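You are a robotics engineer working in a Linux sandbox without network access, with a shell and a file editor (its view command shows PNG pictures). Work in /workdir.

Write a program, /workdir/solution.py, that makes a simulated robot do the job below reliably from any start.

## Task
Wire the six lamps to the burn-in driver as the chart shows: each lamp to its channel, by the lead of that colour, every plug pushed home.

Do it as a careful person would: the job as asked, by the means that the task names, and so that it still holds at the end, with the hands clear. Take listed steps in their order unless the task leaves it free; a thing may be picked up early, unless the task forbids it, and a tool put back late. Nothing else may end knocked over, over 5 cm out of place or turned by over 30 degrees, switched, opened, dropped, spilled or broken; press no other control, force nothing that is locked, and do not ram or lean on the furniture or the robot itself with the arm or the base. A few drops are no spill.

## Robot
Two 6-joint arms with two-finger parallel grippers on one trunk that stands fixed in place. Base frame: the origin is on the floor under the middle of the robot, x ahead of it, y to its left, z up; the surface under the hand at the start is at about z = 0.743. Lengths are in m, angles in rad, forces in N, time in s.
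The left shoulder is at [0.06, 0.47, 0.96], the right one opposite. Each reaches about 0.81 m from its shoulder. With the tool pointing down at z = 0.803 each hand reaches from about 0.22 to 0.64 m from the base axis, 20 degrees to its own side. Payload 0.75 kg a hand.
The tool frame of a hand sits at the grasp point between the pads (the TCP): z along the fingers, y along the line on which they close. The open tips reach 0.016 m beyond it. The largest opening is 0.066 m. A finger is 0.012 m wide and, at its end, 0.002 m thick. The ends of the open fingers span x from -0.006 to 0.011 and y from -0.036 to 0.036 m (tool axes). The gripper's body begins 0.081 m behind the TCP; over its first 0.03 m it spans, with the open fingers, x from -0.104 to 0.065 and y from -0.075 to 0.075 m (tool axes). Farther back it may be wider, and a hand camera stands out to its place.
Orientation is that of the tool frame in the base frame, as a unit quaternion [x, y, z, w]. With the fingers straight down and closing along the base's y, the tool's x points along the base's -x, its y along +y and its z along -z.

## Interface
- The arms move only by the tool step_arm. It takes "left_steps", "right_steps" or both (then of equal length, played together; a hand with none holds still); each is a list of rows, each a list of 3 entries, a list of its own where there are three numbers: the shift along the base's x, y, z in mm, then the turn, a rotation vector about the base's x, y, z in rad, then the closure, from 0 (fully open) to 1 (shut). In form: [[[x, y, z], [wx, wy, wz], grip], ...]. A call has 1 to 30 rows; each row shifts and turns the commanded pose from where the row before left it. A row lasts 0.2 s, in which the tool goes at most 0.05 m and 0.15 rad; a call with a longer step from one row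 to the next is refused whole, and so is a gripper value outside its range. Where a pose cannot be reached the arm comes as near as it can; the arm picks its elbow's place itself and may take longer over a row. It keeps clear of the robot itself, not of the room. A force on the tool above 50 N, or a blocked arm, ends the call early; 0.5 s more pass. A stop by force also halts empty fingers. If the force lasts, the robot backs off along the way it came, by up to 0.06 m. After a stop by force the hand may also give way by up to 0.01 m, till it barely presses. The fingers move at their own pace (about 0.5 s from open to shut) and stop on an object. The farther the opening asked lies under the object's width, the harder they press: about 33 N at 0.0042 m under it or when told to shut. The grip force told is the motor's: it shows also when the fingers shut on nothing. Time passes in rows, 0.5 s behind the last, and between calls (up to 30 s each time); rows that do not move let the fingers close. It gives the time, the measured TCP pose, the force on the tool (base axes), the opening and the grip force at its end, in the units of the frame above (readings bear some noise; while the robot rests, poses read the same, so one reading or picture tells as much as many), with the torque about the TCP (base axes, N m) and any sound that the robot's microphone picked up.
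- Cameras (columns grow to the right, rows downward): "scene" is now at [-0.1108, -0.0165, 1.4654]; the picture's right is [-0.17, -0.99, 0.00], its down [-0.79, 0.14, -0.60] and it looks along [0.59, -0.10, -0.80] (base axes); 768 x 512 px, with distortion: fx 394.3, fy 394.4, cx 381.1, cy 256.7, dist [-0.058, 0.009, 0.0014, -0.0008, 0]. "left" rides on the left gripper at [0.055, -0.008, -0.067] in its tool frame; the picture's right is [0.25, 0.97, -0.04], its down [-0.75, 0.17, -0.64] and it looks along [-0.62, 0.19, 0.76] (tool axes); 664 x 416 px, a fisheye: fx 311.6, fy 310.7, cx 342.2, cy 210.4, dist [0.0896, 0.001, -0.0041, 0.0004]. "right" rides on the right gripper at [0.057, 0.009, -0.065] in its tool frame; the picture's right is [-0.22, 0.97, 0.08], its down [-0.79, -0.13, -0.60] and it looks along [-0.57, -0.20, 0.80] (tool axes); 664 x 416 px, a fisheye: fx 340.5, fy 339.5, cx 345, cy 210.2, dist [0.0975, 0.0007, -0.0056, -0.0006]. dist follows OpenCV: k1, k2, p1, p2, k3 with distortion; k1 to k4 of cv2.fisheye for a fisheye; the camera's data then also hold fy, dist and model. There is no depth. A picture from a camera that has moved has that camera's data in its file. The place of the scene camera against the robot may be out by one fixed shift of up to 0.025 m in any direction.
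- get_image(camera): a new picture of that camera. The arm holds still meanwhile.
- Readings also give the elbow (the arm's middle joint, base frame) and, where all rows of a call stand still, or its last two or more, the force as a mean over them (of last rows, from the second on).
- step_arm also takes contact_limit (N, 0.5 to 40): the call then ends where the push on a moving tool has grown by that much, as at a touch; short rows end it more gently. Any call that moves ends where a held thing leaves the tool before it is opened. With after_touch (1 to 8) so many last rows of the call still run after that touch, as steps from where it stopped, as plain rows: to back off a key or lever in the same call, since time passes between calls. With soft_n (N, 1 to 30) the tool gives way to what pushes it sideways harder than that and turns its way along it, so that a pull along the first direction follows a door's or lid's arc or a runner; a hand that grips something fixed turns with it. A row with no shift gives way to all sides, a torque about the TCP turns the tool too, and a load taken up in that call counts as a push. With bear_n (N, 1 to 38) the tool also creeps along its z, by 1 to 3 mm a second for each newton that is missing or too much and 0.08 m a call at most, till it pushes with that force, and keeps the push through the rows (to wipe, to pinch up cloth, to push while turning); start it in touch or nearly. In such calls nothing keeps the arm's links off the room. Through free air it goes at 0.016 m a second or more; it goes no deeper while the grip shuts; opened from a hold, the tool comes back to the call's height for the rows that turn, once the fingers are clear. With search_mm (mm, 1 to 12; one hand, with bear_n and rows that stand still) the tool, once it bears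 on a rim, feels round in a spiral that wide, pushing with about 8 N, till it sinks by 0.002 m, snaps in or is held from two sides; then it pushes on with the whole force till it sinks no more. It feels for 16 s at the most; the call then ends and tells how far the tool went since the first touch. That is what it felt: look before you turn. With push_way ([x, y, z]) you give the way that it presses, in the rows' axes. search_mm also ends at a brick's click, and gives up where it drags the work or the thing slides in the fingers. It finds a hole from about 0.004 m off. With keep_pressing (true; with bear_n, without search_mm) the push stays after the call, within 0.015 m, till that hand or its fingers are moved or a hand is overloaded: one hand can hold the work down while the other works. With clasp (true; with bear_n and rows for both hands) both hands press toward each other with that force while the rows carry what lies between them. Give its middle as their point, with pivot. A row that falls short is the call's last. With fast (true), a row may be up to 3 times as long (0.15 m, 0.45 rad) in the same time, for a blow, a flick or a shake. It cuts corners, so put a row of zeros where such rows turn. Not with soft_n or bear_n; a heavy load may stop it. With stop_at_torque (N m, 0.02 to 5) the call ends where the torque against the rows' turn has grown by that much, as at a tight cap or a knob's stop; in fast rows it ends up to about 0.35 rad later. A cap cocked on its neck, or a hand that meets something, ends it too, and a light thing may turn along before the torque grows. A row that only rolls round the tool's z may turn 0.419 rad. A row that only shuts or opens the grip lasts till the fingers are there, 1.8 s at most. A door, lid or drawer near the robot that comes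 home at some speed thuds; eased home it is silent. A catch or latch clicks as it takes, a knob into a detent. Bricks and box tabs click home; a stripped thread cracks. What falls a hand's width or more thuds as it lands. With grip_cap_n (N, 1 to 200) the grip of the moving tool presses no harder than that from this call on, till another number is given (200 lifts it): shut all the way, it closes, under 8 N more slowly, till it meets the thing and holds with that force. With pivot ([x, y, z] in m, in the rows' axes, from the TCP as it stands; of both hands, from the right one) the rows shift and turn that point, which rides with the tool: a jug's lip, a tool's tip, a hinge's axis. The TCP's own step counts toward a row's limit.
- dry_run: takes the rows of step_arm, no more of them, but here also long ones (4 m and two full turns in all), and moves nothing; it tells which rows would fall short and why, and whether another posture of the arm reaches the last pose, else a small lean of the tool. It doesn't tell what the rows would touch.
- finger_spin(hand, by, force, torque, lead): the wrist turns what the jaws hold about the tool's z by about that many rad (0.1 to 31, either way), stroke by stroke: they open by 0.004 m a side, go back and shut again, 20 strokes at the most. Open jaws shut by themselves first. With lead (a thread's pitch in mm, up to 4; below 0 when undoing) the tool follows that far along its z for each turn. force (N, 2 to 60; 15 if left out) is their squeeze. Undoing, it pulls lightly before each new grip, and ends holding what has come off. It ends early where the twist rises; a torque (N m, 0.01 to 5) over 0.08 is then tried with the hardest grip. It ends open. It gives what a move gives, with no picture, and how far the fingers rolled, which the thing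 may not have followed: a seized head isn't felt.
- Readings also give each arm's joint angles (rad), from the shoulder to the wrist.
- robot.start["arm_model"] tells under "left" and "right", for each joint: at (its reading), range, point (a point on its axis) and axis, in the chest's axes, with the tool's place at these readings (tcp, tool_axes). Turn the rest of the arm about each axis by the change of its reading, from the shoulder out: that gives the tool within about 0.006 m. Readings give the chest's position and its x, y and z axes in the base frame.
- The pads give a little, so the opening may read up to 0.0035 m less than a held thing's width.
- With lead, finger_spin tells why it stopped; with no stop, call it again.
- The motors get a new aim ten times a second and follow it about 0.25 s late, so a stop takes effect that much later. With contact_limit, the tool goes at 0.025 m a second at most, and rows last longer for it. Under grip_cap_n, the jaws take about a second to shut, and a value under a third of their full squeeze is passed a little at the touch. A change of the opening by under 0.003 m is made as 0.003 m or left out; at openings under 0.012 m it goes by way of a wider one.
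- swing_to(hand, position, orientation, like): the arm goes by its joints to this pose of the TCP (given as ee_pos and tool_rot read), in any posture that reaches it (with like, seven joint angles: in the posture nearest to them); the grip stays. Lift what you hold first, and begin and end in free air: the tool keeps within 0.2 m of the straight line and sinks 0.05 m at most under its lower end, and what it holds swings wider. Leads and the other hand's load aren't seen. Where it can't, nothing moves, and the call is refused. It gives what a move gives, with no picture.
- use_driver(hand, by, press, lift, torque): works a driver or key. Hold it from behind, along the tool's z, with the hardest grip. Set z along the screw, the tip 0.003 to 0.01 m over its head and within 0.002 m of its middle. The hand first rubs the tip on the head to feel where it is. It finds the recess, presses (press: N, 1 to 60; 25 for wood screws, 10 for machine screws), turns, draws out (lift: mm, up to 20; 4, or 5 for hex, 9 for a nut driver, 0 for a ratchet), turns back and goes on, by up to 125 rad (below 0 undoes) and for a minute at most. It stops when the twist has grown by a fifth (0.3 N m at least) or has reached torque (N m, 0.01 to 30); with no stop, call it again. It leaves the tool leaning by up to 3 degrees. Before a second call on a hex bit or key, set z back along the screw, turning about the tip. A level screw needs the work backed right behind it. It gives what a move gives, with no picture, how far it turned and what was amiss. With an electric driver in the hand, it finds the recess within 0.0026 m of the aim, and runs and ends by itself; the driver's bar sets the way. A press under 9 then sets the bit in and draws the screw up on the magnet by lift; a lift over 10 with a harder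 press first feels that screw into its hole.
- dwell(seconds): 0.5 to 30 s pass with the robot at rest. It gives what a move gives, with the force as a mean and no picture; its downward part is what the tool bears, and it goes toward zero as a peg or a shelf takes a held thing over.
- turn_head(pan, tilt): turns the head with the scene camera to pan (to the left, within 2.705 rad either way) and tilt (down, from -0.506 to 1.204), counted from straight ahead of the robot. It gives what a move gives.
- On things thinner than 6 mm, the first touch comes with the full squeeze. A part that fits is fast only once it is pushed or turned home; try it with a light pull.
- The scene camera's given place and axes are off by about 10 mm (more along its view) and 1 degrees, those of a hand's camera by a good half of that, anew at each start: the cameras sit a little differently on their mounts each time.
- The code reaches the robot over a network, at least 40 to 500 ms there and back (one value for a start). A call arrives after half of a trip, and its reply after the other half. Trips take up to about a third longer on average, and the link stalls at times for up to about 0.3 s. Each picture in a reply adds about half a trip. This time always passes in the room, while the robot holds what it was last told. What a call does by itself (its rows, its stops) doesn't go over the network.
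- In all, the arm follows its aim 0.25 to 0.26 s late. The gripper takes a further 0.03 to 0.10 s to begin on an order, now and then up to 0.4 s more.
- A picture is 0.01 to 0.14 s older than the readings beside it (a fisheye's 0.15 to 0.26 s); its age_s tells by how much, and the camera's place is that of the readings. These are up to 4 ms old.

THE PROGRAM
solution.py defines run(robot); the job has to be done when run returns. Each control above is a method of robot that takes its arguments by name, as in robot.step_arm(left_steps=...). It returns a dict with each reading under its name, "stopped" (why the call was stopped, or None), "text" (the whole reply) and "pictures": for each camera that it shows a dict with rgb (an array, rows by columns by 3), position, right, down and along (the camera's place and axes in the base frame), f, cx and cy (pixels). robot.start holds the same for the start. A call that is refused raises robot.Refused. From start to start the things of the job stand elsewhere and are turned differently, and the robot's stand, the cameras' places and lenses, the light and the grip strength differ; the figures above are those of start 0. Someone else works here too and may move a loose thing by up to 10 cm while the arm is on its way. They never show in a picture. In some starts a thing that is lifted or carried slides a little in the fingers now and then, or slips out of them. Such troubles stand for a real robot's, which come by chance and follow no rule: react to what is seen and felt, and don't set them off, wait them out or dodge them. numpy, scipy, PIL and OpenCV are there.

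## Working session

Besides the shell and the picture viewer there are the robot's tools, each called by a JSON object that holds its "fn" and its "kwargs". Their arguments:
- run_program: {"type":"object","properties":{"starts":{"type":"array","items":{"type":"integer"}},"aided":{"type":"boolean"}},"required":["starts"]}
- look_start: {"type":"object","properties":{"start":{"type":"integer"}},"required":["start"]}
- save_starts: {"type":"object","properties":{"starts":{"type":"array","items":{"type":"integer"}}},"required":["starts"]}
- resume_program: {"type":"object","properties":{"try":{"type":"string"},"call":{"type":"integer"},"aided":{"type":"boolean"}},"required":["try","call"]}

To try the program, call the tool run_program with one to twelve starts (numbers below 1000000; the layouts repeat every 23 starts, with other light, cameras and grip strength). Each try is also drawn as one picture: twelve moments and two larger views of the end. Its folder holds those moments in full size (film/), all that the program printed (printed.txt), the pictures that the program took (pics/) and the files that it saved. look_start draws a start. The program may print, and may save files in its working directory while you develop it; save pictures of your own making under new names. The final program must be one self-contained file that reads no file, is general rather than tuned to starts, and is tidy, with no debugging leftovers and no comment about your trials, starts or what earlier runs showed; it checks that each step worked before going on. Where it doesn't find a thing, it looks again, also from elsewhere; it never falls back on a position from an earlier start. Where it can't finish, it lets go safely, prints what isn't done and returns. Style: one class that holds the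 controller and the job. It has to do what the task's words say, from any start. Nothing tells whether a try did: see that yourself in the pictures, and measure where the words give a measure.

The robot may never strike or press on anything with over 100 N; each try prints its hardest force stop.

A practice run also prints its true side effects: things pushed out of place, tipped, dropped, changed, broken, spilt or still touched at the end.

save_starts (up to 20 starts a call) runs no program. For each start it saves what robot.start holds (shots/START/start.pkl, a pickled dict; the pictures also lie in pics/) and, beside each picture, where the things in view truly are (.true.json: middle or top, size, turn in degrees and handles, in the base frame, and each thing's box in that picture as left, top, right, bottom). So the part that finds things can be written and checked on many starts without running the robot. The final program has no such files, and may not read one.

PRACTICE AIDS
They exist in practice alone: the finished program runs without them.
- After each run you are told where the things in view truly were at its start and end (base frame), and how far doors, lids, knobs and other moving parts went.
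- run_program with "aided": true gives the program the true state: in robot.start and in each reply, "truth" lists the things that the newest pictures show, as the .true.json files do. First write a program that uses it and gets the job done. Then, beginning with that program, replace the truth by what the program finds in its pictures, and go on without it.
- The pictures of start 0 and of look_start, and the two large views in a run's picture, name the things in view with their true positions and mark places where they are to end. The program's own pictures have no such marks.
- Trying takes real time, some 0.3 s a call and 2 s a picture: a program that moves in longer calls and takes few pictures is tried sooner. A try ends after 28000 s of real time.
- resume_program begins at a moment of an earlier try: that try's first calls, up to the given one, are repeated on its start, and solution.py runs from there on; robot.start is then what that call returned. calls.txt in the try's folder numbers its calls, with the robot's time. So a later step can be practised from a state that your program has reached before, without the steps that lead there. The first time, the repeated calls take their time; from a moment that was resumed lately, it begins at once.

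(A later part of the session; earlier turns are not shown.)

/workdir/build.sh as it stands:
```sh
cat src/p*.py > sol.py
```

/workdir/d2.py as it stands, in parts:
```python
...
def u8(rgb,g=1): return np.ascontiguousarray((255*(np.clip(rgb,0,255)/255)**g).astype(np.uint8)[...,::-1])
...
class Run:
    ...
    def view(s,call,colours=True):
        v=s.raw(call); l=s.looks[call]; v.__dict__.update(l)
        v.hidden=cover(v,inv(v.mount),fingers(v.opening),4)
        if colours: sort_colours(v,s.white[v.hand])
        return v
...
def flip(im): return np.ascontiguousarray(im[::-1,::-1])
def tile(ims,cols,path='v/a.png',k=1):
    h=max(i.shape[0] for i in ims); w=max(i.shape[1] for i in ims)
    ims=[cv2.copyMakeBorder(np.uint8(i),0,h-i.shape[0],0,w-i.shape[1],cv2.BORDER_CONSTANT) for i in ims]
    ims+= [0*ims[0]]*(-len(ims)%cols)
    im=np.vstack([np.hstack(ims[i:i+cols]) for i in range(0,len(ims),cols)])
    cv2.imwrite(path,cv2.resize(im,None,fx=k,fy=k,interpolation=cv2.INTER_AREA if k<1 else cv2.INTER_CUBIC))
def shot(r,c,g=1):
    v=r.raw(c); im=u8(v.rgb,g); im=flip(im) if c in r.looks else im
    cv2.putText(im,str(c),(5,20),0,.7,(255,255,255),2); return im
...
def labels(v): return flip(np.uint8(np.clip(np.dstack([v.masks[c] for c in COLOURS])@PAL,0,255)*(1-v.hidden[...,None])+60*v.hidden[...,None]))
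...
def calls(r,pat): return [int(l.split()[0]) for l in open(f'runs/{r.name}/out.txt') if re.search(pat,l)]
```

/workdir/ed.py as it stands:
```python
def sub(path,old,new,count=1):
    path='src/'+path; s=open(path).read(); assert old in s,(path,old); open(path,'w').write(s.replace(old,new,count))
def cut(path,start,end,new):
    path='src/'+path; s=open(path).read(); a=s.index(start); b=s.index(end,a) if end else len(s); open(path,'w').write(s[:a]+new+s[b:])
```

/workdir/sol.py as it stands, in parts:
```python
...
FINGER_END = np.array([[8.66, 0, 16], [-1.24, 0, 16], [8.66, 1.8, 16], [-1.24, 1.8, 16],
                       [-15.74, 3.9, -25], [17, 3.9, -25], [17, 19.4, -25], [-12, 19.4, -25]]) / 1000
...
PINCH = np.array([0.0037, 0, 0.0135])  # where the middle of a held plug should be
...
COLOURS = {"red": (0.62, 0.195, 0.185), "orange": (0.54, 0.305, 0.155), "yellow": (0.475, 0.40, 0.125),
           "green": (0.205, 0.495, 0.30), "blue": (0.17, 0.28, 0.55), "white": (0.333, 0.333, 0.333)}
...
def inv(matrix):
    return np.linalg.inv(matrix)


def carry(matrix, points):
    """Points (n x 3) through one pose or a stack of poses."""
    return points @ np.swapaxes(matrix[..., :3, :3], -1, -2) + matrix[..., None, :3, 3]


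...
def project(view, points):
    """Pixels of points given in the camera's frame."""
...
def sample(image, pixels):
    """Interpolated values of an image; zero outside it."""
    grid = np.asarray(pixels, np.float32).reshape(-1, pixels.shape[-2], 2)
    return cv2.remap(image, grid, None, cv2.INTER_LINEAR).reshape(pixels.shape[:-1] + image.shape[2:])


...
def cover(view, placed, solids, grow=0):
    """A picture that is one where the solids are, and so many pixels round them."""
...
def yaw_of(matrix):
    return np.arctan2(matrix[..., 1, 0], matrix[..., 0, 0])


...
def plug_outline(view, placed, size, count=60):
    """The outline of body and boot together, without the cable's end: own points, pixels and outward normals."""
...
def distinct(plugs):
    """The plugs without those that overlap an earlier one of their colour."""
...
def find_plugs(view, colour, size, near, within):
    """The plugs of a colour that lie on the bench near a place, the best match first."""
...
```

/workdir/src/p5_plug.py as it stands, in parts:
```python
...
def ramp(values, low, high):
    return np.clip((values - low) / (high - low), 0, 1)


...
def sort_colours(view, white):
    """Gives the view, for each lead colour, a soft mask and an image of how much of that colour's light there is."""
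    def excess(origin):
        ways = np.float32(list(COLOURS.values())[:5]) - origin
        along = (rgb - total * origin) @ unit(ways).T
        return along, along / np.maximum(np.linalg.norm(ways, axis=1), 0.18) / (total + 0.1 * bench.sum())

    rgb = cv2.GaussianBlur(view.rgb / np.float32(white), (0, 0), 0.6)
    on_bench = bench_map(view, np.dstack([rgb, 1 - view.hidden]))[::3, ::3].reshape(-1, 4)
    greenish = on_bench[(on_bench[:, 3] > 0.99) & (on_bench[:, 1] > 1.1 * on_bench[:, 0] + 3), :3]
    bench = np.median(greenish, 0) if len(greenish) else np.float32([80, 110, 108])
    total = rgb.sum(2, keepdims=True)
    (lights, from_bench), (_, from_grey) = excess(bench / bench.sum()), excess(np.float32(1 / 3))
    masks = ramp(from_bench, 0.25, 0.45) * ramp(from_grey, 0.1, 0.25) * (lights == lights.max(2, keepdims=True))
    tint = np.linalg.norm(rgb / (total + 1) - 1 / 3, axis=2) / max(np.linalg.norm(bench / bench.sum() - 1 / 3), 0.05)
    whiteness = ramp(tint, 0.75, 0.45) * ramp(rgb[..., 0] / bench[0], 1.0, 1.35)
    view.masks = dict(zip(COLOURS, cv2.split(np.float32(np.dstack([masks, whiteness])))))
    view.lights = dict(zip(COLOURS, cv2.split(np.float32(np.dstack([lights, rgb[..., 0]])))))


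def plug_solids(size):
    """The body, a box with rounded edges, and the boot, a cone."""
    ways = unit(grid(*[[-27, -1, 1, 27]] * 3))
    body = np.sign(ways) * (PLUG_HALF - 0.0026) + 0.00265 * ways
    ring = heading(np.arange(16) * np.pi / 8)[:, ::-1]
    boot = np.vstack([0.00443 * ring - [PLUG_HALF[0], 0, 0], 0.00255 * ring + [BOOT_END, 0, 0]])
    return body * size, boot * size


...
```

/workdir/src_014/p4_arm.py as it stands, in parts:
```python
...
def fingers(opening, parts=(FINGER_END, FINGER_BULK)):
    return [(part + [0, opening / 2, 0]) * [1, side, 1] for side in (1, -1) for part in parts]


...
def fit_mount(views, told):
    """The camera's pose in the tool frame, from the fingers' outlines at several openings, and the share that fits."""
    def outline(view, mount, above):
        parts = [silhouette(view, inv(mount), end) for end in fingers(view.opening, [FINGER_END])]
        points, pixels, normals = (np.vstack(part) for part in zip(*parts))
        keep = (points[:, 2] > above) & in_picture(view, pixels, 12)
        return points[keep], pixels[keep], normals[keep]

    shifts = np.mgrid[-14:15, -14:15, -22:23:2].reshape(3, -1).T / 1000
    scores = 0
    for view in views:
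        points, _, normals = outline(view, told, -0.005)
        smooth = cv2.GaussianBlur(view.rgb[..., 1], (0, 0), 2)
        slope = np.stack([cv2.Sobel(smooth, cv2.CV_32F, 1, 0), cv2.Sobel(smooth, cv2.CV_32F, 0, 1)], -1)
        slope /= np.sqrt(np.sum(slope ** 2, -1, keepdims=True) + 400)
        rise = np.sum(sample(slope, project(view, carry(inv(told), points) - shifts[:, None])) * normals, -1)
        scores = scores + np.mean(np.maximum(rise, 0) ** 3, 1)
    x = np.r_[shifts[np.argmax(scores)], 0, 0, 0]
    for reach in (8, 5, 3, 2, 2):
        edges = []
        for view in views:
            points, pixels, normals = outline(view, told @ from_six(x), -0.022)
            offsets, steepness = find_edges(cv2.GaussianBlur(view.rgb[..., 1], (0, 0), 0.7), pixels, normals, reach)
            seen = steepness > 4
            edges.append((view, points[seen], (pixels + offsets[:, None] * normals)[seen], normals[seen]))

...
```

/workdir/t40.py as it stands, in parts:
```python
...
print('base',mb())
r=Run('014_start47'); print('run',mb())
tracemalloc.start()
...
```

```bash
cd /workdir && python3 - <<'E'
from ed import *
sub('p4_arm.py','''    shifts = np.mgrid[-14:15, -14:15, -22:23:2].reshape(3, -1).T / 1000
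    scores = 0
''','''    shifts = np.mgrid[-14:15, -14:15, -22:23:2].reshape(3, -1).T / 1000
    scores = np.zeros(len(shifts))
''')
sub('p4_arm.py','''        rise = np.sum(sample(slope, project(view, carry(inv(told), points) - shifts[:, None])) * normals, -1)
        scores = scores + np.mean(np.maximum(rise, 0) ** 3, 1)
''','''        for some in np.array_split(np.arange(len(shifts)), 20):
            rise = np.sum(sample(slope, project(view, carry(inv(told), points) - shifts[some, None])) * normals, -1)
            scores[some] += np.mean(np.maximum(rise, 0) ** 3, 1)
''')
E
sh build.sh; cat > t41.py <<'E'
from d2 import *
ims=[]
for a in sys.argv[1:]:
    n,*cs=a.split(':'); r=Run(n if '_' in n else '014_start'+n)
    for c in cs:
        c=int(c); c=[k for k in calls(r,' held') if k>=c][0]
        v=r.view(c); p=project(v,carry(inv(v.mount),PINCH[None]))[0]
        near=fingers(v.opening,[FINGER_END])[int(v.mount[1,3]<0)]; v.hidden=cover(v,inv(v.mount),[near],2)
        f=lambda im:flip(cv2.getRectSubPix(im,(240,240),tuple(map(float,p))))
        im=np.vstack([f(u8(v.rgb)),f(flip(labels(v)))]); cv2.putText(im,f'{n[-2:]}:{c}',(5,20),0,.6,(255,0,255),2); ims.append(im)
tile(ims,6)
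E
grep -h held runs/014_start46/out.txt | awk '$1>78&&$1<110 || $1>275&&$1<302'; echo; grep -h held runs/014_start48/out.txt | awk '$1>108&&$1<155 || $1>525&&$1<560'; echo;  grep -h held runs/014_start57/out.txt | awk '$1>118&&$1<210'; echo; grep -h held runs/014_start49/out.txt | awk '$1>492&&$1<520'
```

```text
87    held -0.12 0.36 [4.9 0.2 7.5 -0.6 0.1 972.3] 45 0.0117
283    held 0.07 0.36 [5.9 0.0 -2.7 1.7 0.9 293.7] 74 0.0123

116    held 1.0 1.0 [-1.6 0.2 1.9 6.9 1.9 468.9] 104 0.0125
118    held 0.37 0.49 [-2.6 0.1 -2.7 2.3 0.2 285.8] None 0.0122
120    held 0.57 0.6 [-1.3 -0.2 -1.5 -15.7 -0.1 287.0] None 0.0122
131    held 0.59 0.54 [-1.5 -0.0 -0.4 -19.7 0.6 288.7] None 0.0122
133    held 0.63 0.59 [-1.7 0.2 0.8 -25.9 0.5 291.1] None 0.0122
144    held 0.58 0.55 [-2.4 0.5 1.3 -22.3 1.0 292.9] None 0.0122
146    held 0.65 0.64 [-2.1 0.3 1.4 -26.2 0.3 295.5] None 0.0122
534    held 0.98 0.99 [-1.7 -0.3 0.9 8.1 2.0 558.0] 21 0.0122
536    held 0.07 0.37 [-3.3 -0.1 -4.2 0.6 0.5 316.6] None 0.0122
538    held 0.49 0.54 [-3.1 -0.0 -3.2 0.4 0.5 316.6] None 0.0122
542    held 0.47 0.57 [-4.0 0.4 3.4 -2.1 -1.0 655.6] None 0.0122
545    held 0.15 0.32 [-4.0 -0.0 8.5 -0.7 -0.0 1149.2] None 0.0122

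126    held 0.99 0.98 [-2.7 -0.1 1.1 2.3 -2.3 380.9] 57 0.0124
128    held 0.44 0.55 [-3.3 0.1 -1.3 -6.9 1.1 150.8] 37 0.0124
158    held 0.99 0.99 [-3.0 -0.1 0.3 22.4 2.9 372.4] 135 0.0122
160    held 0.42 0.54 [-3.4 -0.0 -1.7 -3.3 1.1 148.6] 40 0.012
190    held 0.49 0.52 [-1.7 0.9 0.4 7.7 -0.7 376.2] None 0.012
192    held 0.57 0.61 [-1.6 0.9 0.0 9.8 -0.0 376.3] 31 0.012
194    held 0.55 0.63 [-1.5 0.9 -0.1 6.4 0.1 376.6] 41 0.012

500    held 0.09 0.63 [-2.2 0.1 -2.2 7.9 0.0 428.7] 54 0.0119
502    held 0.61 0.84 [2.5 -0.0 -2.2 7.5 -0.1 410.7] 41 0.0115
504    held 0.78 0.81 [2.7 -0.0 -2.3 6.7 -0.1 410.2] None 0.0115
```

```bash
cd /workdir && export OMP_NUM_THREADS=1 OPENBLAS_NUM_THREADS=1; python3 t41.py 46:87:283 48:116:118:120:536 57:126:128:190 49:500:502:504
```

```text
(no output)
```

View /workdir/v/a.png

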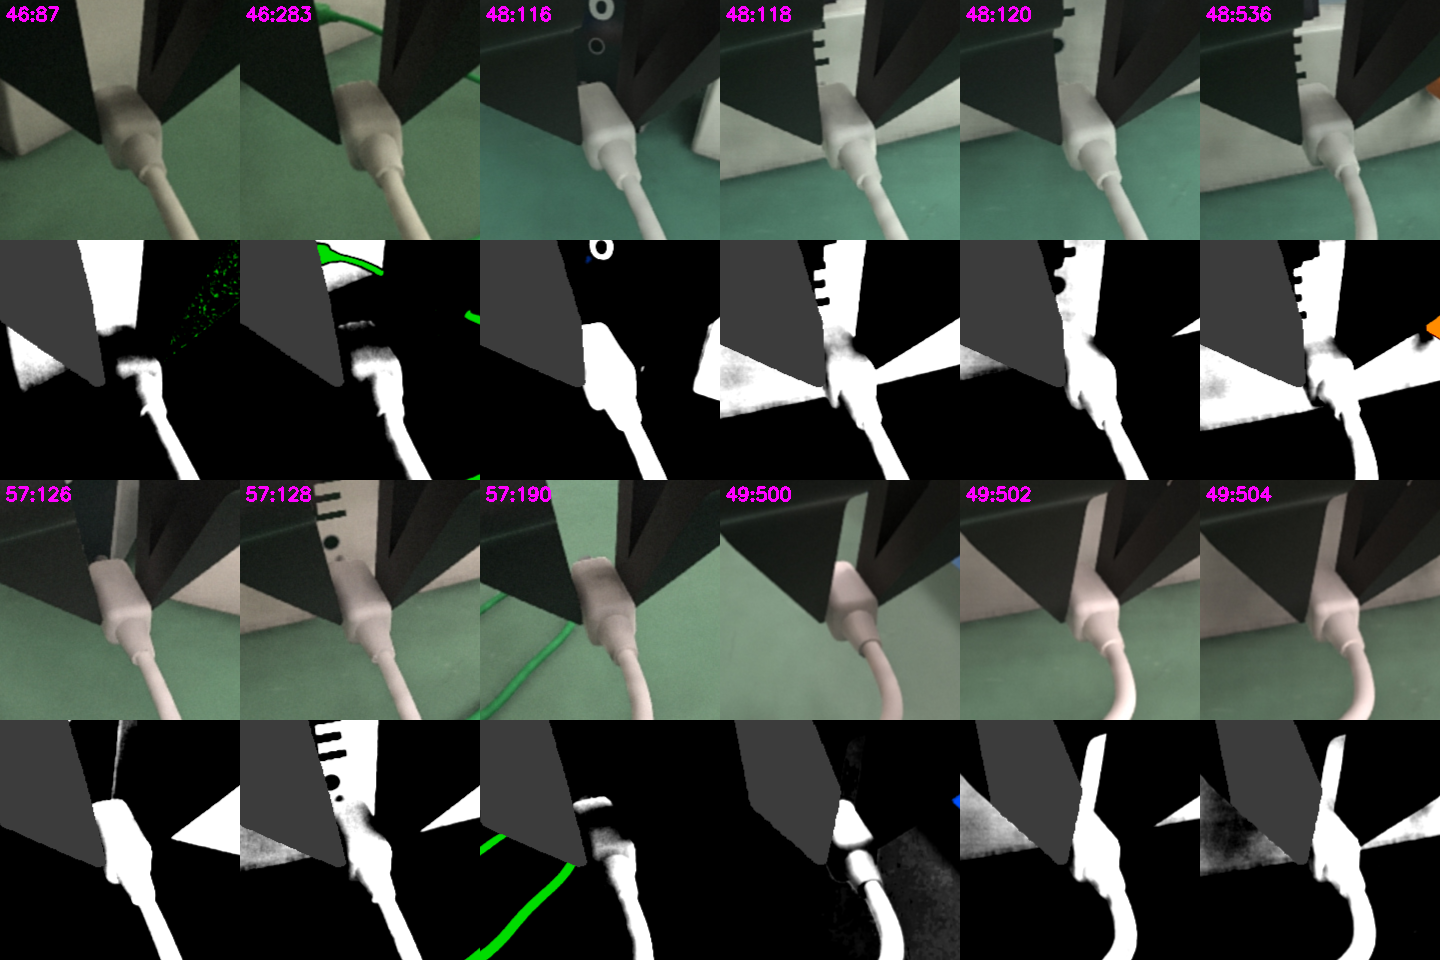

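```bash
cd /workdir && cat t34.py | head -30; ls runs/014_start49 | head -30; for s in 48 49 53; do grep -h plugs runs/014_start$s/out.txt | awk 'NR%3==1' | cut -c1-290; echo; done; grep -h refit runs/014_start49/out.txt | awk '$3<0.7'
```

```text
from d2 import *
rigs={int(d.split('start')[1]):rig for d,p,rig in pickle.load(open('scenes.pkl','rb'))}
P=grid(np.arange(-0.01,-0.37,-0.02),np.arange(0.48,-0.49,-0.02),[0.006])
ring=P[:,None]+heading(np.arange(6)*np.pi/3)*0.016
S=[]
for s,rig in sorted(rigs.items()):
    st=pickle.load(open(f'shots/{s}/start.pkl','rb')); j=Wiring(Fake(st)); j.numbers[:5]=rig
    for a in j.arms:
        a.v=make_view(st['pictures'][a.name]); a.m=inv(forward(a.chain,a.joints))@a.v.told; a.free={o:1-cover(a.v,inv(a.m),fingers(o),4) for o in (0.066,0.022,0.005)}
    S.append(j)
wgt=np.exp(-(P[:,1]/0.33)**2)
def ev(f,o):
    miss=[];dist=[];n=[];worst=np.zeros(len(P))
    for j in S:
        best=np.full(len(P),0.6);c=0
        for a in j.arms:
            for stance in f(j,a):
                c+=1;cam=stance_pose(stance)@a.m; ok=(sample(a.free[o],project(a.v,carry(inv(cam),ring)))>.9).all(1)
                d=np.linalg.norm(P-cam[:3,3],axis=1); best=np.where(ok&(d<0.43),np.minimum(best,d),best)
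        w=wgt*(j.to_base(P)[:,0]>0.21); miss.append(np.average(best>.5,weights=w)); dist.append(np.average(best,weights=w*(best<.5))); n.append(c)
    return round(100*np.mean(miss),2),round(np.mean(dist),3),round(np.mean(n),1)
res=[]
for o in (0.066,0.022,0.005):
  for x,z,lean in ((-0.22,0.18,-0.2),(-0.24,0.17,-0.3),(-0.26,0.17,-0.45),(-0.25,0.17,-0.38),(-0.2,0.15,-0.25)):
    for yaw in (0,0.25):
      for back in ((),(0.05,),(0.03,0.22)):
        def f(j,a):
            inner=j.from_base([[0.33,0.04*a.side,0.8]])[0,1]; ys=np.linspace(0.36*a.side,inner,int(abs(0.36*a.side-inner)/0.17)+2)
            return [(x,y,z,-yaw*a.side,0,lean) for y in ys]+[(-0.3,inner+b*a.side,0.14,-yaw*a.side,0,-0.55) for b in back]
        res.append((*ev(f,o),o,x,z,lean,yaw,len(back)))
calls.txt
film
film.png
job0052.jpg
job0076.jpg
job0115.jpg
job0141.jpg
job0181.jpg
job0221.jpg
job0258.jpg
job0298.jpg
job0339.jpg
job0378.jpg
job0403.jpg
job0443.jpg
job0466.jpg
job0492.jpg
job0534.jpg
job0576.jpg
job0594.jpg
job0621.jpg
job0707.jpg
job0734.jpg
looks.pkl
out.txt
pics
printed.txt
rec.pkl
solution.py
54 plugs r97(-101,-22,-2.2) r90(-33,6,-2.0) o97(-276,-88,1.4) o96(-251,-103,1.7) y89(-193,276,-2.6) y75(-85,202,-1.7) g97(-164,-195,1.0) g97(-133,-164,1.5) b91(-319,35,-2.1) w97(-61,-163,1.0) w96(-26,-157,1.4) missing 1
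187 plugs r99(-118,-94,-1.7) r99(-230,16,1.2) o95(-275,-92,1.3) o87(-254,-109,1.7) y94(-232,249,-2.5) y83(-101,101,-1.9) g96(-135,-164,1.4) g82(-181,-174,1.3) b94(-319,33,-2.1) w94(-160,-87,1.2) w93(-138,-54,0.4) missing 1
321 plugs r97(-234,166,-0.2) o94(-279,-101,1.4) y93(-232,239,-2.5) g98(-135,-163,1.5) g79(-179,-174,1.2) b98(-322,29,-2.1) w92(-155,-49,1.1) w83(-163,-89,1.2) missing 1
443 plugs o96(-280,-100,1.4) y93(-237,246,-2.5) g70(-179,-174,1.3) b96(-182,66,-2.3) w93(-155,-48,1.1) w82(-162,-89,1.2) missing 0
566 plugs o97(-277,-99,1.4) y95(-237,247,-2.5) g85(-237,-162,1.9) w96(-188,-41,1.4) missing 0
693 plugs g92(-236,-162,1.9) missing 0
794 plugs missing 0
861 plugs missing 0
929 plugs missing 0
995 plugs missing 0
1063 plugs missing 0
1119 plugs missing 0

52 plugs r95(-137,3,-0.8) r97(-90,82,-1.0) o96(-212,-173,1.0) o89(-248,-144,1.7) y95(-232,199,-1.3) y90(-207,174,-1.8) g78(-143,-178,1.6) g77(-162,-180,1.8) b100(-273,-10,-1.4) b99(-300,-35,-1.4) w76(-78,-108,1.8) w61(-63,-79,-1.4) missing 0
141 plugs r96(-138,23,-1.2) o97(-213,-174,1.0) o92(-249,-144,1.7) y91(-206,174,-1.7) y87(-232,197,-1.3) g83(-141,-180,1.6) g76(-162,-180,1.8) b99(-274,-11,-1.4) b99(-301,-36,-1.4) w94(-193,-52,-0.9) w91(-234,-89,-2.5) missing 0
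258 plugs o92(-247,-149,1.6) y84(-201,145,-1.9) g76(-162,-179,1.8) g81(-141,-180,1.6) b100(-273,-11,-1.4) b99(-301,-36,-1.4) w87(-231,-93,-2.2) w83(-192,-63,-1.3) missing 0
378 plugs y71(-197,136,-1.8) g63(-162,-178,1.8) w88(-230,-92,-2.2) w84(-192,-62,-1.4) missing 1
466 plugs g65(-161,-179,1.8) w92(-231,-89,-2.2) w81(-191,-62,-1.4) missing 1
576 plugs g83(-161,-179,1.8) missing 1
673 plugs missing 1
734 plugs g100(-223,21,1.3) missing 0

52 plugs r99(-111,-22,-1.4) r98(-63,-13,-1.4) o95(-272,-215,2.2) o92(-232,-187,2.2) y62(-178,129,-1.8) y56(-104,133,-0.6) g96(-199,-24,2.0) g96(-155,-5,2.0) b98(-256,153,-1.2) b95(-210,219,-1.6) w95(-124,-143,1.0) w94(-85,-174,1.1) missing 0
181 plugs r79(-165,135,-1.9) o95(-288,-181,2.6) o89(-226,-154,2.4) y65(-179,131,-1.8) y61(-103,135,-0.7) g93(-196,-81,1.9) b99(-257,153,-1.2) b98(-211,220,-1.7) missing 1
292 plugs r79(-165,136,-2.0) o96(-289,-181,2.6) o88(-227,-154,2.4) y63(-178,134,-1.8) y53(-89,146,-0.6) b99(-258,153,-1.2) missing 1
404 plugs r98(-168,138,-2.2) o97(-288,-179,2.6) y67(-183,109,-1.6) b99(-258,152,-1.2) missing 1
502 plugs o97(-288,-179,2.6) y66(-184,107,-1.6) g50(2,-13,2.1) b99(-258,150,-1.3) missing 0

54    refit 0.6 -0.06 [1.9 -2.6 -1.6 -94.1 10.4 -95.4]
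56    refit 0.57 -0.13 [-0.4 2.0 -0.3 -2.1 42.9 69.5]
448    refit 0.59 0.14 [8.6 -2.4 -3.7 -44.3 -24.0 10.8]
```

```bash
cd /workdir && python3 - <<'E'
import cv2,numpy as np
ims=[cv2.imread(p)[:,150:850] for p in ('runs/014_start48/job0054.jpg','runs/014_start49/job0443.jpg','runs/014_start53/job0052.jpg','runs/014_start53/job0292.jpg')]
cv2.imwrite('v/a.png',np.vstack([np.hstack(ims[:2]),np.hstack(ims[2:])]))
E
```

```text
(no output)
```

View /workdir/v/a.png

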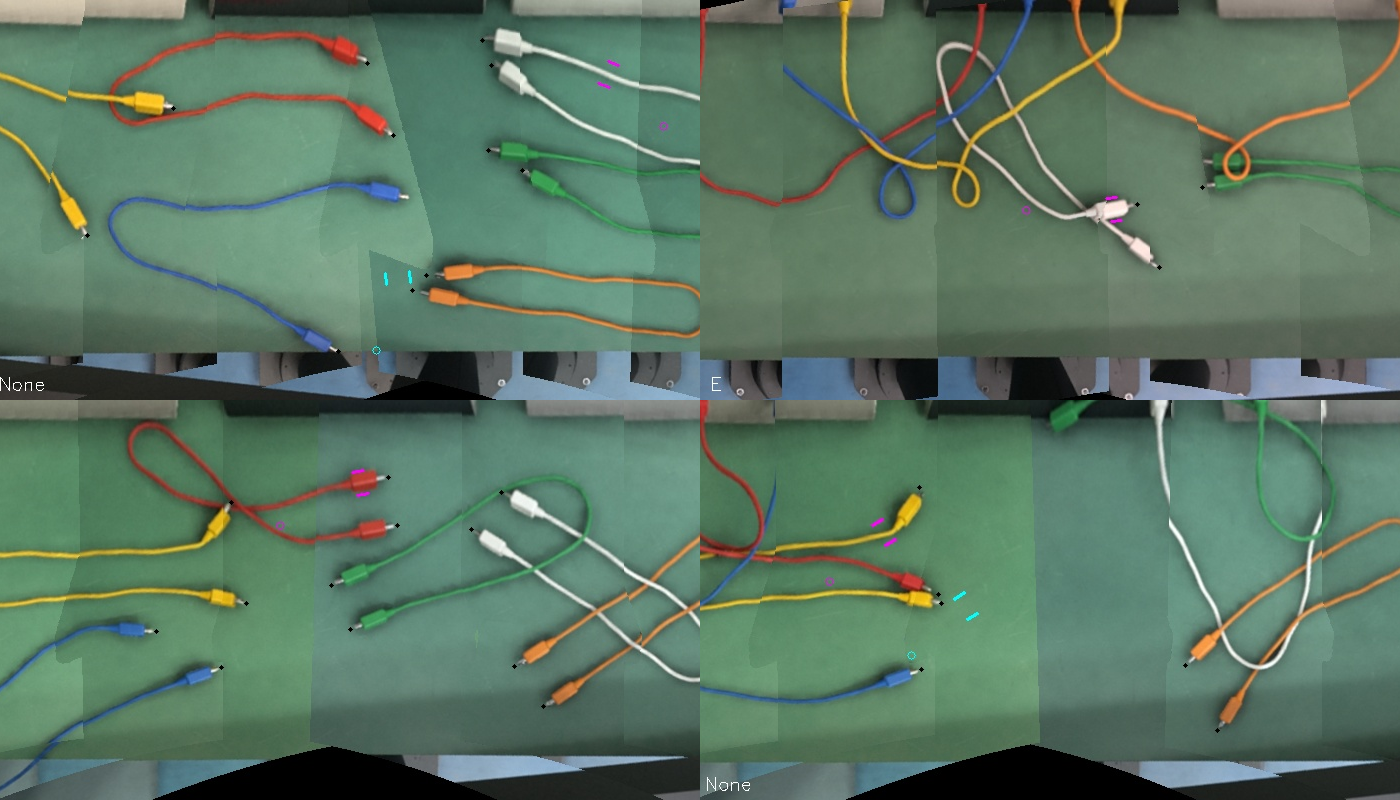

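```bash
cd /workdir && export OMP_NUM_THREADS=1 OPENBLAS_NUM_THREADS=1; cat > t42.py <<'E'
from d2 import *
# name:call:x:y[:n]  -> the n nearest survey views before the call, around that place
ims=[]
for a in sys.argv[1:]:
    n,c,x,y,*k=a.split(':'); r=Run(n if '_' in n else '014_start'+n); P=np.array([float(x)/1000,float(y)/1000,0.006])
    cs=sorted([q for q in r.looks if q<=int(c)][-7:],key=lambda q:np.linalg.norm(r.looks[q]['camera'][:3,3]-P))[:int(k[0]) if k else 1]
    for q in cs:
        v=r.view(q); p=project(v,carry(inv(v.camera),P[None]))[0]; w=int(min(20/np.linalg.norm(v.camera[:3,3]-P),240))
        f=lambda im:cv2.resize(flip(cv2.getRectSubPix(im,(w,w),tuple(map(float,p)))),(240,240),interpolation=cv2.INTER_CUBIC)
        im=np.vstack([f(u8(v.rgb)),f(flip(labels(v)))]); cv2.putText(im,f'{n[-2:]}:{q}',(5,20),0,.6,(255,0,255),2); ims.append(im)
        print(n,q,v.hand,v.white*100,sample(v.rgb,p[None])[0],p)
tile(ims,min(len(ims),6))
E
python3 t42.py 48:54:-172:-35:2 53:52:-178:129 53:292:0:-13 49:52:-63:-79 49:448:-189:-63
```

```text
48 54 right [ 95.5 100.   92.3] [41.6 47.8 44.4] [503.4 222.1]
48 41 left [105.4 100.   87.9] [ 73.6 116.6 208.6] [355.8 243.6]Traceback (most recent call last):
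  File "/workdir/t42.py", line 11, in <module>
    print(n,q,v.hand,v.white*100,sample(v.rgb,p[None])[0],p)
                     ~~~~~~~^~~~
TypeError: unsupported operand type(s) for *: 'NoneType' and 'int'
```

View /workdir/v/a.png

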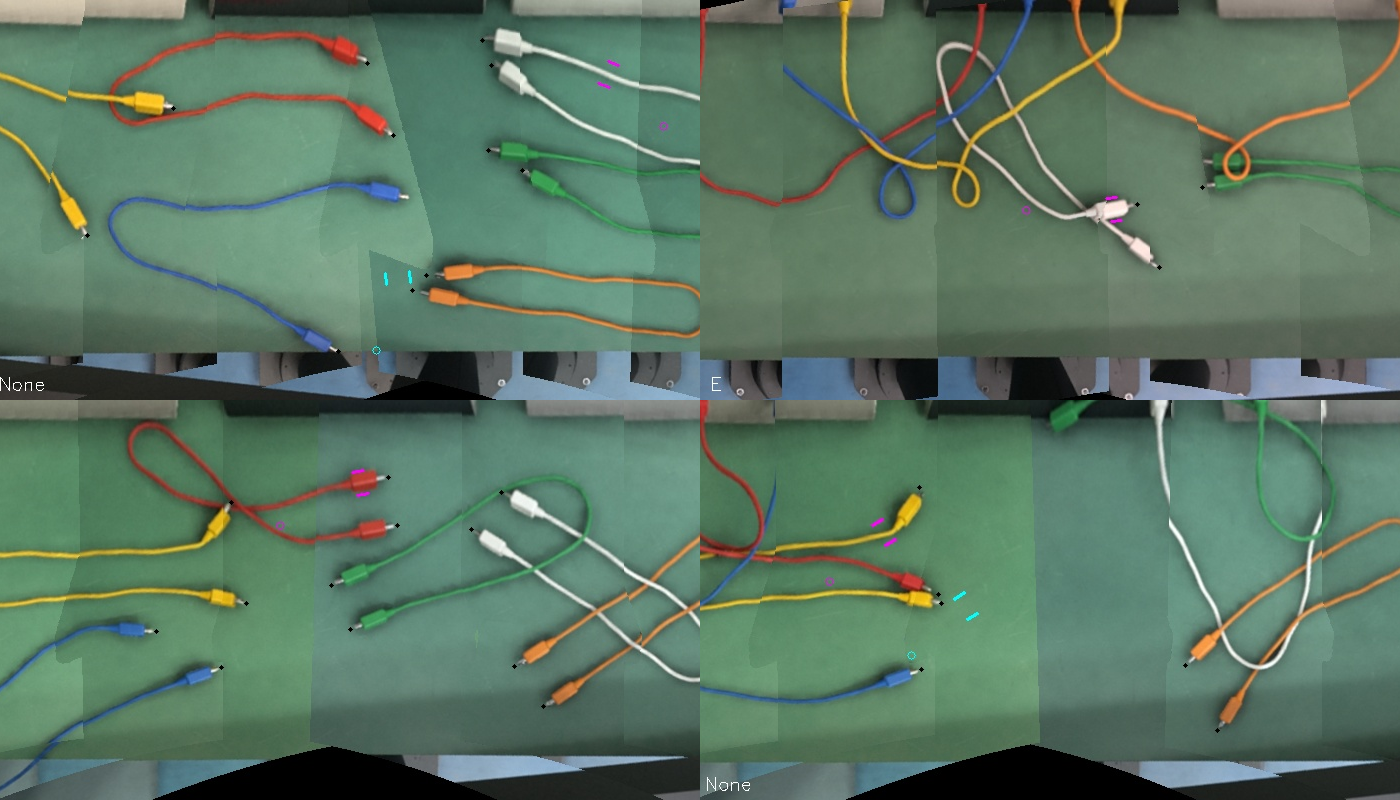

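```bash
cd /workdir && export OMP_NUM_THREADS=1 OPENBLAS_NUM_THREADS=1; sed -i "s/if q<=int(c)\]\[-7:\]/if q<=int(c) and r.looks[q]['white'] is not None][-6:]/" t42.py; python3 t42.py 48:54:-172:-35:2 53:52:-178:129 53:292:0:-13 49:52:-63:-79 49:448:-189:-63 && echo OK
```

```text
48 54 right [ 95.5 100.   92.3] [41.6 47.8 44.4] [503.4 222.1]
48 43 left [105.4 100.   87.9] [62. 58. 55.] [182.  211.1]
53 43 left [ 97.6 100.   86.7] [233.1 189.4  27.5] [222.3 176.1]
53 281 right [ 97.4 100.   97.8] [ 46.3 126.3  70.3] [415.2 345.3]
49 52 right [107.5 100.   94.5] [243.9 221.6 215.4] [308.1 360.8]
49 448 right [107.5 100.   94.5] [177.7 160.3 152.5] [239.2 158.1]
OK
```

View /workdir/v/a.png

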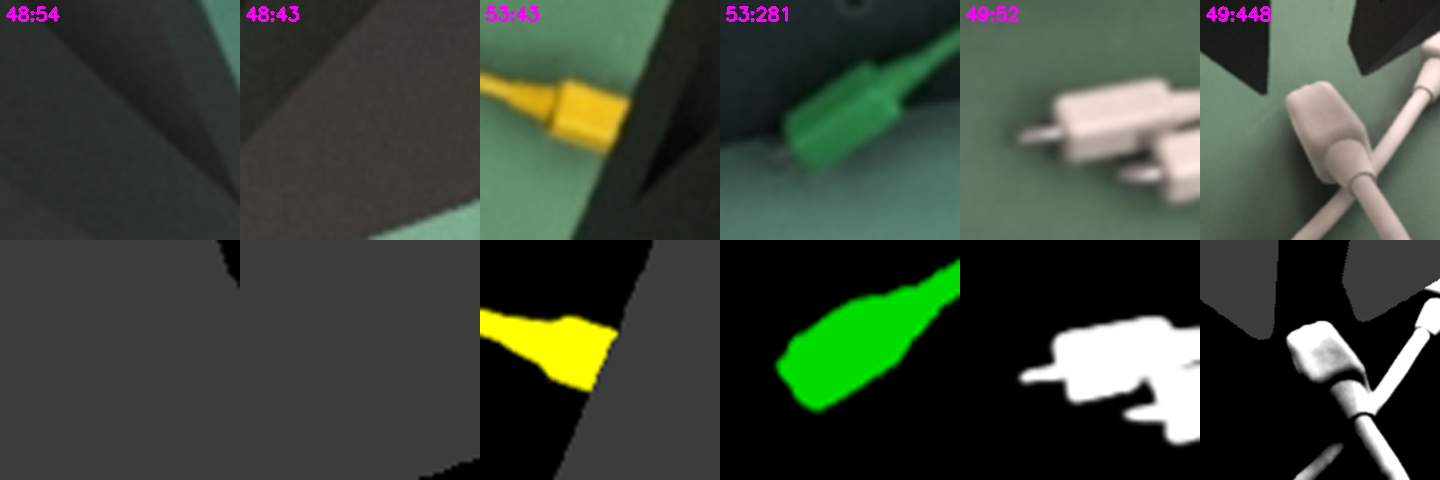

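```bash
cd /workdir && export OMP_NUM_THREADS=1 OPENBLAS_NUM_THREADS=1; python3 - <<'E'
from d2 import *
ims=[]
for n,cs in (('48',(41,43,54,52)),('53',(41,43,45,39))):
    r=Run('014_start'+n)
    print([(c,r.looks[c]['hand'][0],(r.looks[c]['camera'][:3,3]*1000).round()) for c in r.looks if 35<c<56])
    ims+=[shot(r,c) for c in cs if c in r.looks]
tile(ims,4,k=0.55)
E
```

```text
[(37, 'l', array([-225.,   37.,  120.])), (39, 'l', array([-252.,   31.,  155.])), (41, 'l', array([-264.,  -85.,  267.])), (43, 'l', array([-270.,   59.,  269.])), (45, 'l', array([-271.,  199.,  271.])), (47, 'l', array([-270.,  339.,  270.])), (50, 'r', array([-263., -342.,  252.])), (52, 'r', array([-260., -232.,  254.])), (54, 'r', array([-261., -119.,  256.]))]
[(37, 'l', array([-216.,  182.,  130.])), (39, 'l', array([-258.,  170.,  166.])), (41, 'l', array([-264.,   34.,  270.])), (43, 'l', array([-264.,  190.,  279.])), (45, 'l', array([-267.,  348.,  278.])), (48, 'r', array([-266., -353.,  266.])), (50, 'r', array([-266., -190.,  264.])), (52, 'r', array([-265.,  -24.,  262.])), (55, 'l', array([-105.,   72.,  101.]))]
```

View /workdir/v/a.png

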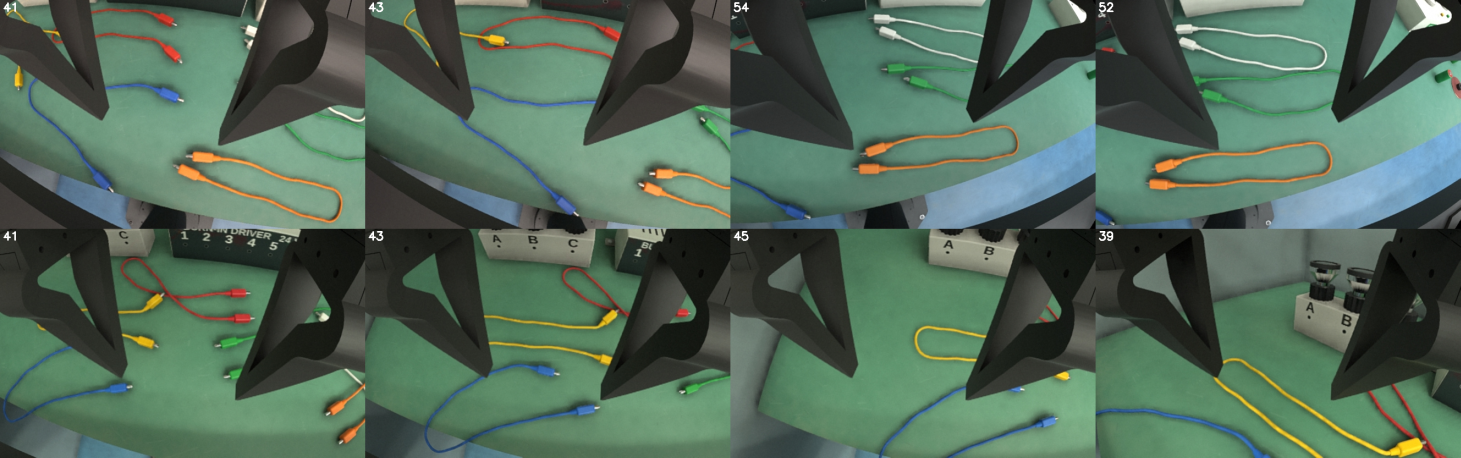

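```bash
cd /workdir && export OMP_NUM_THREADS=1 OPENBLAS_NUM_THREADS=1; cat > t43.py <<'E'
from d2 import *
ims=[]
for n,c,col,P in (('48',41,'blue',(-.172,-.035)),('53',41,'yellow',(-.178,.129)),('53',41,'yellow',(-.104,.133)),('53',43,'yellow',(-.104,.133))):
    r=Run('014_start'+n); v=r.view(c); P=np.r_[P,0.006]
    ps=find_plugs(v,col,r.size,np.array([-.17,v.camera[1,3]]),0.23)
    print(n,c,[(round(p.score,2),(p.place*1000).round(),round(yaw_of(p.pose),1)) for p in ps])
    p=project(v,carry(inv(v.camera),P[None]))[0]; w=70
    f=lambda im:cv2.resize(cv2.getRectSubPix(im,(w,w),tuple(map(float,p))),(280,280),interpolation=cv2.INTER_CUBIC)
    a,b=f(u8(v.rgb)),f(flip(labels(v)))
    for q in ps:
        for px in plug_outline(v,inv(v.camera)@q.pose,r.size)[1]:
            for im in (a,b): cv2.circle(im,tuple(np.int32((px-p)*4+139.5)),1,(255,0,255),-1)
    ims.append(np.vstack([flip(a),flip(b)]))
tile(ims,4)
E
python3 t43.py
```

```text
48 41 []
53 41 [(np.float32(0.61), array([-178.,  129.,    5.]), np.float64(-1.8)), (np.float32(0.57), array([-104.,  133.,    5.]), np.float64(-0.6))]
53 41 [(np.float32(0.61), array([-178.,  129.,    5.]), np.float64(-1.8)), (np.float32(0.57), array([-104.,  133.,    5.]), np.float64(-0.6))]
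53 43 [(np.float32(0.54), array([-178.,  127.,    5.]), np.float64(-1.7)), (np.float32(0.53), array([-104.,  131.,    6.]), np.float64(-0.7))]
```

View /workdir/v/a.png

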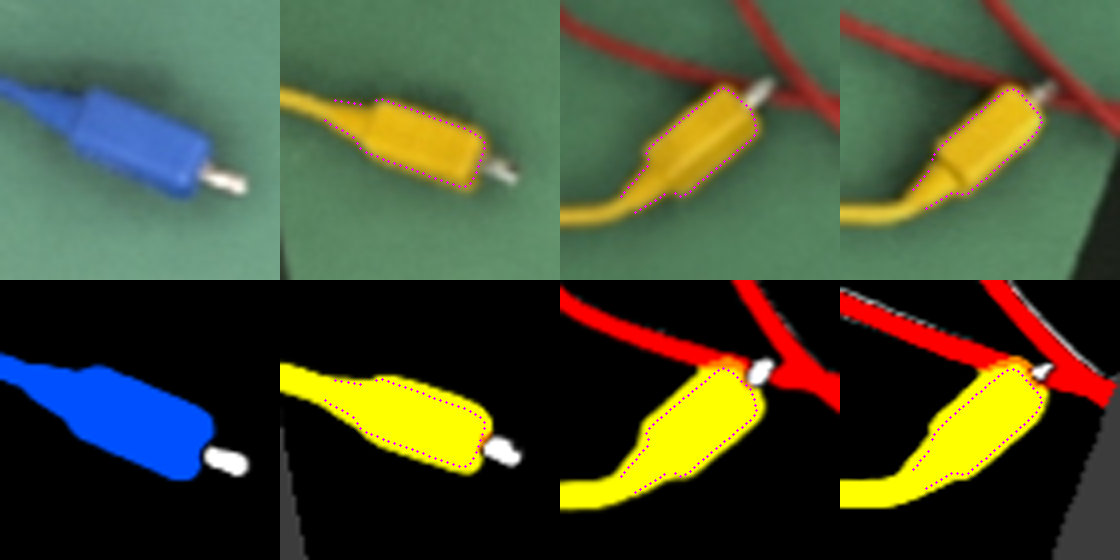

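```bash
cd /workdir && ls -d runs/013_* runs/012_* | tr '\n' ' '; cat > t44.py <<'E'
# first surveys: scores of the two best plugs of each colour, and of the best surplus one
from d2 import *
from multiprocessing import Pool
def one(n):
    r=Run(n); c=calls(r,'JOB')[0]; ps=[]
    for k in [k for k in r.looks if k<=c and r.looks[k]['white'] is not None][:8]:
        v=r.view(k); ps+=[p for col in COLOURS for p in find_plugs(v,col,r.size,np.array([-.17,v.camera[1,3]]),0.23)]
    seen=distinct(sorted((p for p in ps if abs(p.place[1])<.52),key=lambda p:np.linalg.norm(p.place-p.eye)-p.score))
    good=[];bad=[]
    for col in COLOURS:
        own=[p for p in seen if p.colour==col]; good+=[(col[0],round(float(p.score),2)) for p in own[:2]]+[(col[0],0)]*(2-len(own)); bad+=[(col[0],round(float(p.score),2),*(p.place[:2]*1000).astype(int).tolist()) for p in own[2:]]
    return n,good,bad
if __name__=='__main__':
    t=time.time(); al=[]
    for n,g,b in Pool(2).map(one,[d.split('/')[1] for d in sorted(glob.glob('runs/014_*'))]):
        al+=[s for _,s in g]; print(n,[x for x in g if x[1]<0.8],'surplus',b)
    print(np.mean(al),np.percentile(al,[2,5,10,25])*100,time.time()-t)
E
export OMP_NUM_THREADS=1 OPENBLAS_NUM_THREADS=1; python3 t44.py
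```

```text
runs/012_start0 runs/013_start0 runs/013_start12 runs/013_start15 runs/013_start20 014_start46 [] surplus []
014_start47 [('y', 0.74), ('y', 0.57)] surplus []
014_start48 [('y', 0.74)] surplus [('w', 0.63, -33, -143)]
014_start49 [('g', 0.79), ('g', 0.76), ('w', 0.78), ('w', 0.6)] surplus [('b', 0.62, -344, -181), ('b', 0.53, -290, 57)]
014_start50 [('r', 0.66), ('y', 0.77)] surplus [('b', 0.79, -299, 133), ('b', 0.7, -303, 97), ('b', 0.66, -340, -7), ('b', 0.6, -340, 27), ('w', 0.53, -42, -177)]
014_start51 [] surplus []
014_start52 [('y', 0.54)] surplus []
014_start53 [('y', 0.61), ('y', 0.57)] surplus []
014_start54 [('r', 0.76), ('o', 0.76), ('o', 0.57), ('g', 0.59)] surplus [('o', 0.53, -239, -100), ('y', 0.59, -190, 141), ('g', 0.55, -140, -119)]
014_start55 [('o', 0.76), ('y', 0.56)] surplus [('g', 0.68, -160, -51)]
014_start56 [('y', 0.74), ('y', 0.67)] surplus [('o', 0.55, -244, -257)]
014_start57 [] surplus []
0.8993749999999999 [57.  61.8 76.  87. ] 23.501112937927246
```

```bash
cd /workdir && export OMP_NUM_THREADS=1 OPENBLAS_NUM_THREADS=1; python3 - <<'E'
from ed import *
f='p5_plug.py'
sub(f,'''    masks = ramp(from_bench, 0.25, 0.45) * ramp(from_grey, 0.1, 0.25) * (lights == lights.max(2, keepdims=True))
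''','''    masks = ramp(from_bench, 0.25, 0.45) * ramp(from_grey, 0.1, 0.25) * (lights == lights.max(2, keepdims=True))
    masks *= ramp(lights / (cv2.dilate(lights * masks, np.ones((5, 5))) + 1), 0.25, 0.5)
''')
E
sh build.sh; python3 t44.py; python3 - <<'E'
from ed import *
f='p5_plug.py'
sub(f,'''ramp(rgb[..., 0] / bench[0], 1.0, 1.35)''','''ramp(rgb[..., 0] / bench[0], 0.65, 0.9)''')
E
sh build.sh; python3 t44.py
```

```text
014_start46 [] surplus []
014_start47 [('y', 0.77)] surplus [('g', 0.81, -217, 83)]
014_start48 [] surplus [('w', 0.63, -33, -143)]
014_start49 [('w', 0.78), ('w', 0.6)] surplus [('b', 0.62, -344, -181)]
014_start50 [('r', 0.69)] surplus [('b', 0.8, -299, 133), ('b', 0.69, -340, -7), ('b', 0.58, -340, 23), ('b', 0.57, -301, 81), ('w', 0.53, -42, -177)]
014_start51 [] surplus []
014_start52 [] surplus []
014_start53 [] surplus []
014_start54 [('o', 0.58), ('g', 0.68)] surplus [('o', 0.58, -239, -100), ('g', 0.55, -140, -119)]
014_start55 [] surplus [('g', 0.69, -160, -52)]
014_start56 [] surplus [('o', 0.56, -244, -256)]
014_start57 [] surplus []
0.9384722222222224 [68.9 82.2 86.6 92.8] 22.70314383506775
014_start46 [('w', 0.6)] surplus [('w', 0.57, -345, 44), ('w', 0.54, -354, 174), ('w', 0.52, -349, -280), ('w', 0.58, -9, -191)]
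014_start47 [('y', 0.77), ('w', 0.76), ('w', 0.74)] surplus [('g', 0.81, -217, 83), ('w', 0.52, -351, 293), ('w', 0.52, -345, 96)]
014_start48 [] surplus [('w', 0.58, -345, 83), ('w', 0.55, -345, 187), ('w', 0.5, -342, -106)]
014_start49 [('w', 0.68), ('w', 0.53)] surplus [('b', 0.62, -344, -181)]
014_start50 [('r', 0.69)] surplus [('b', 0.8, -299, 133), ('b', 0.69, -340, -7), ('b', 0.58, -340, 23), ('b', 0.57, -301, 81), ('w', 0.68, -345, -172), ('w', 0.67, -341, -40), ('w', 0.51, -42, -177)]
014_start51 [('w', 0.76)] surplus [('w', 0.77, -57, -164), ('w', 0.53, -371, -398)]
014_start52 [] surplus []
014_start53 [] surplus []
014_start54 [('o', 0.58), ('g', 0.68), ('w', 0.72), ('w', 0.74)] surplus [('o', 0.58, -239, -100), ('g', 0.55, -140, -119), ('w', 0.53, -351, 146), ('w', 0.53, -351, 26)]
014_start55 [('w', 0.73)] surplus [('g', 0.69, -160, -52)]
014_start56 [] surplus [('o', 0.56, -244, -256)]
014_start57 [] surplus [('w', 0.6, -338, -80)]
0.918263888888889 [66.9 73.2 81.  89. ] 27.357348203659058
```

```bash
cd /workdir && export OMP_NUM_THREADS=1 OPENBLAS_NUM_THREADS=1; python3 - <<'E'
from ed import *
f='p5_plug.py'
cut(f,'''    masks *= ramp(lights / (cv2''','''

def plug_solids''','''    tint = np.linalg.norm(rgb / (total + 1) - 1 / 3, axis=2) / max(np.linalg.norm(bench / bench.sum() - 1 / 3), 0.05)
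    masks = np.float32(np.dstack([masks, ramp(tint, 0.75, 0.45) * ramp(rgb[..., 0] / bench[0], 0.65, 0.9)]))
    lights = np.float32(np.dstack([lights, rgb[..., 0] - rgb[..., 1] * bench[0] / bench[1]]))
    masks *= ramp(lights / (cv2.dilate(lights * masks, np.ones((5, 5))) + 1), 0.25, 0.5)  # takes off the glow
    view.masks, view.lights = (dict(zip(COLOURS, cv2.split(images))) for images in (masks, lights))
''')
E
sh build.sh; python3 t44.py;  python3 t41.py 46:87:283 48:116:118:120:536 57:126:128:190 49:500:502:504
```

```text
014_start46 [('w', 0.6)] surplus [('w', 0.64, -9, -190), ('w', 0.54, -354, 174), ('w', 0.51, -349, -279)]
014_start47 [('y', 0.77)] surplus [('g', 0.81, -217, 83), ('w', 0.54, -350, 293), ('w', 0.52, -346, 96), ('w', 0.53, -373, 165)]
014_start48 [] surplus [('w', 0.58, -346, 83), ('w', 0.52, -347, 187), ('w', 0.5, -343, -106)]
014_start49 [('w', 0.76), ('w', 0.72)] surplus [('b', 0.62, -344, -181), ('w', 0.53, -370, 274)]
014_start50 [('r', 0.69)] surplus [('b', 0.8, -299, 133), ('b', 0.69, -340, -7), ('b', 0.58, -340, 23), ('b', 0.57, -301, 81), ('w', 0.68, -341, -40), ('w', 0.67, -345, -173), ('w', 0.56, -40, -176)]
014_start51 [] surplus [('w', 0.77, -343, -168), ('w', 0.64, -343, -83), ('w', 0.51, -349, -50), ('w', 0.51, -371, -402), ('w', 0.55, 1, 370)]
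014_start52 [] surplus []
014_start53 [] surplus []
014_start54 [('o', 0.58), ('g', 0.68)] surplus [('o', 0.58, -239, -100), ('g', 0.55, -140, -119), ('w', 0.53, -351, 146), ('w', 0.51, -349, -74)]
014_start55 [] surplus [('g', 0.69, -160, -52), ('w', 0.52, -348, -15)]
014_start56 [] surplus [('o', 0.56, -244, -256), ('w', 0.55, -342, -247)]
014_start57 [] surplus [('w', 0.7, -338, -79)]
0.9388194444444447 [68.9 81.2 86.6 93. ] 27.4880793094635
```

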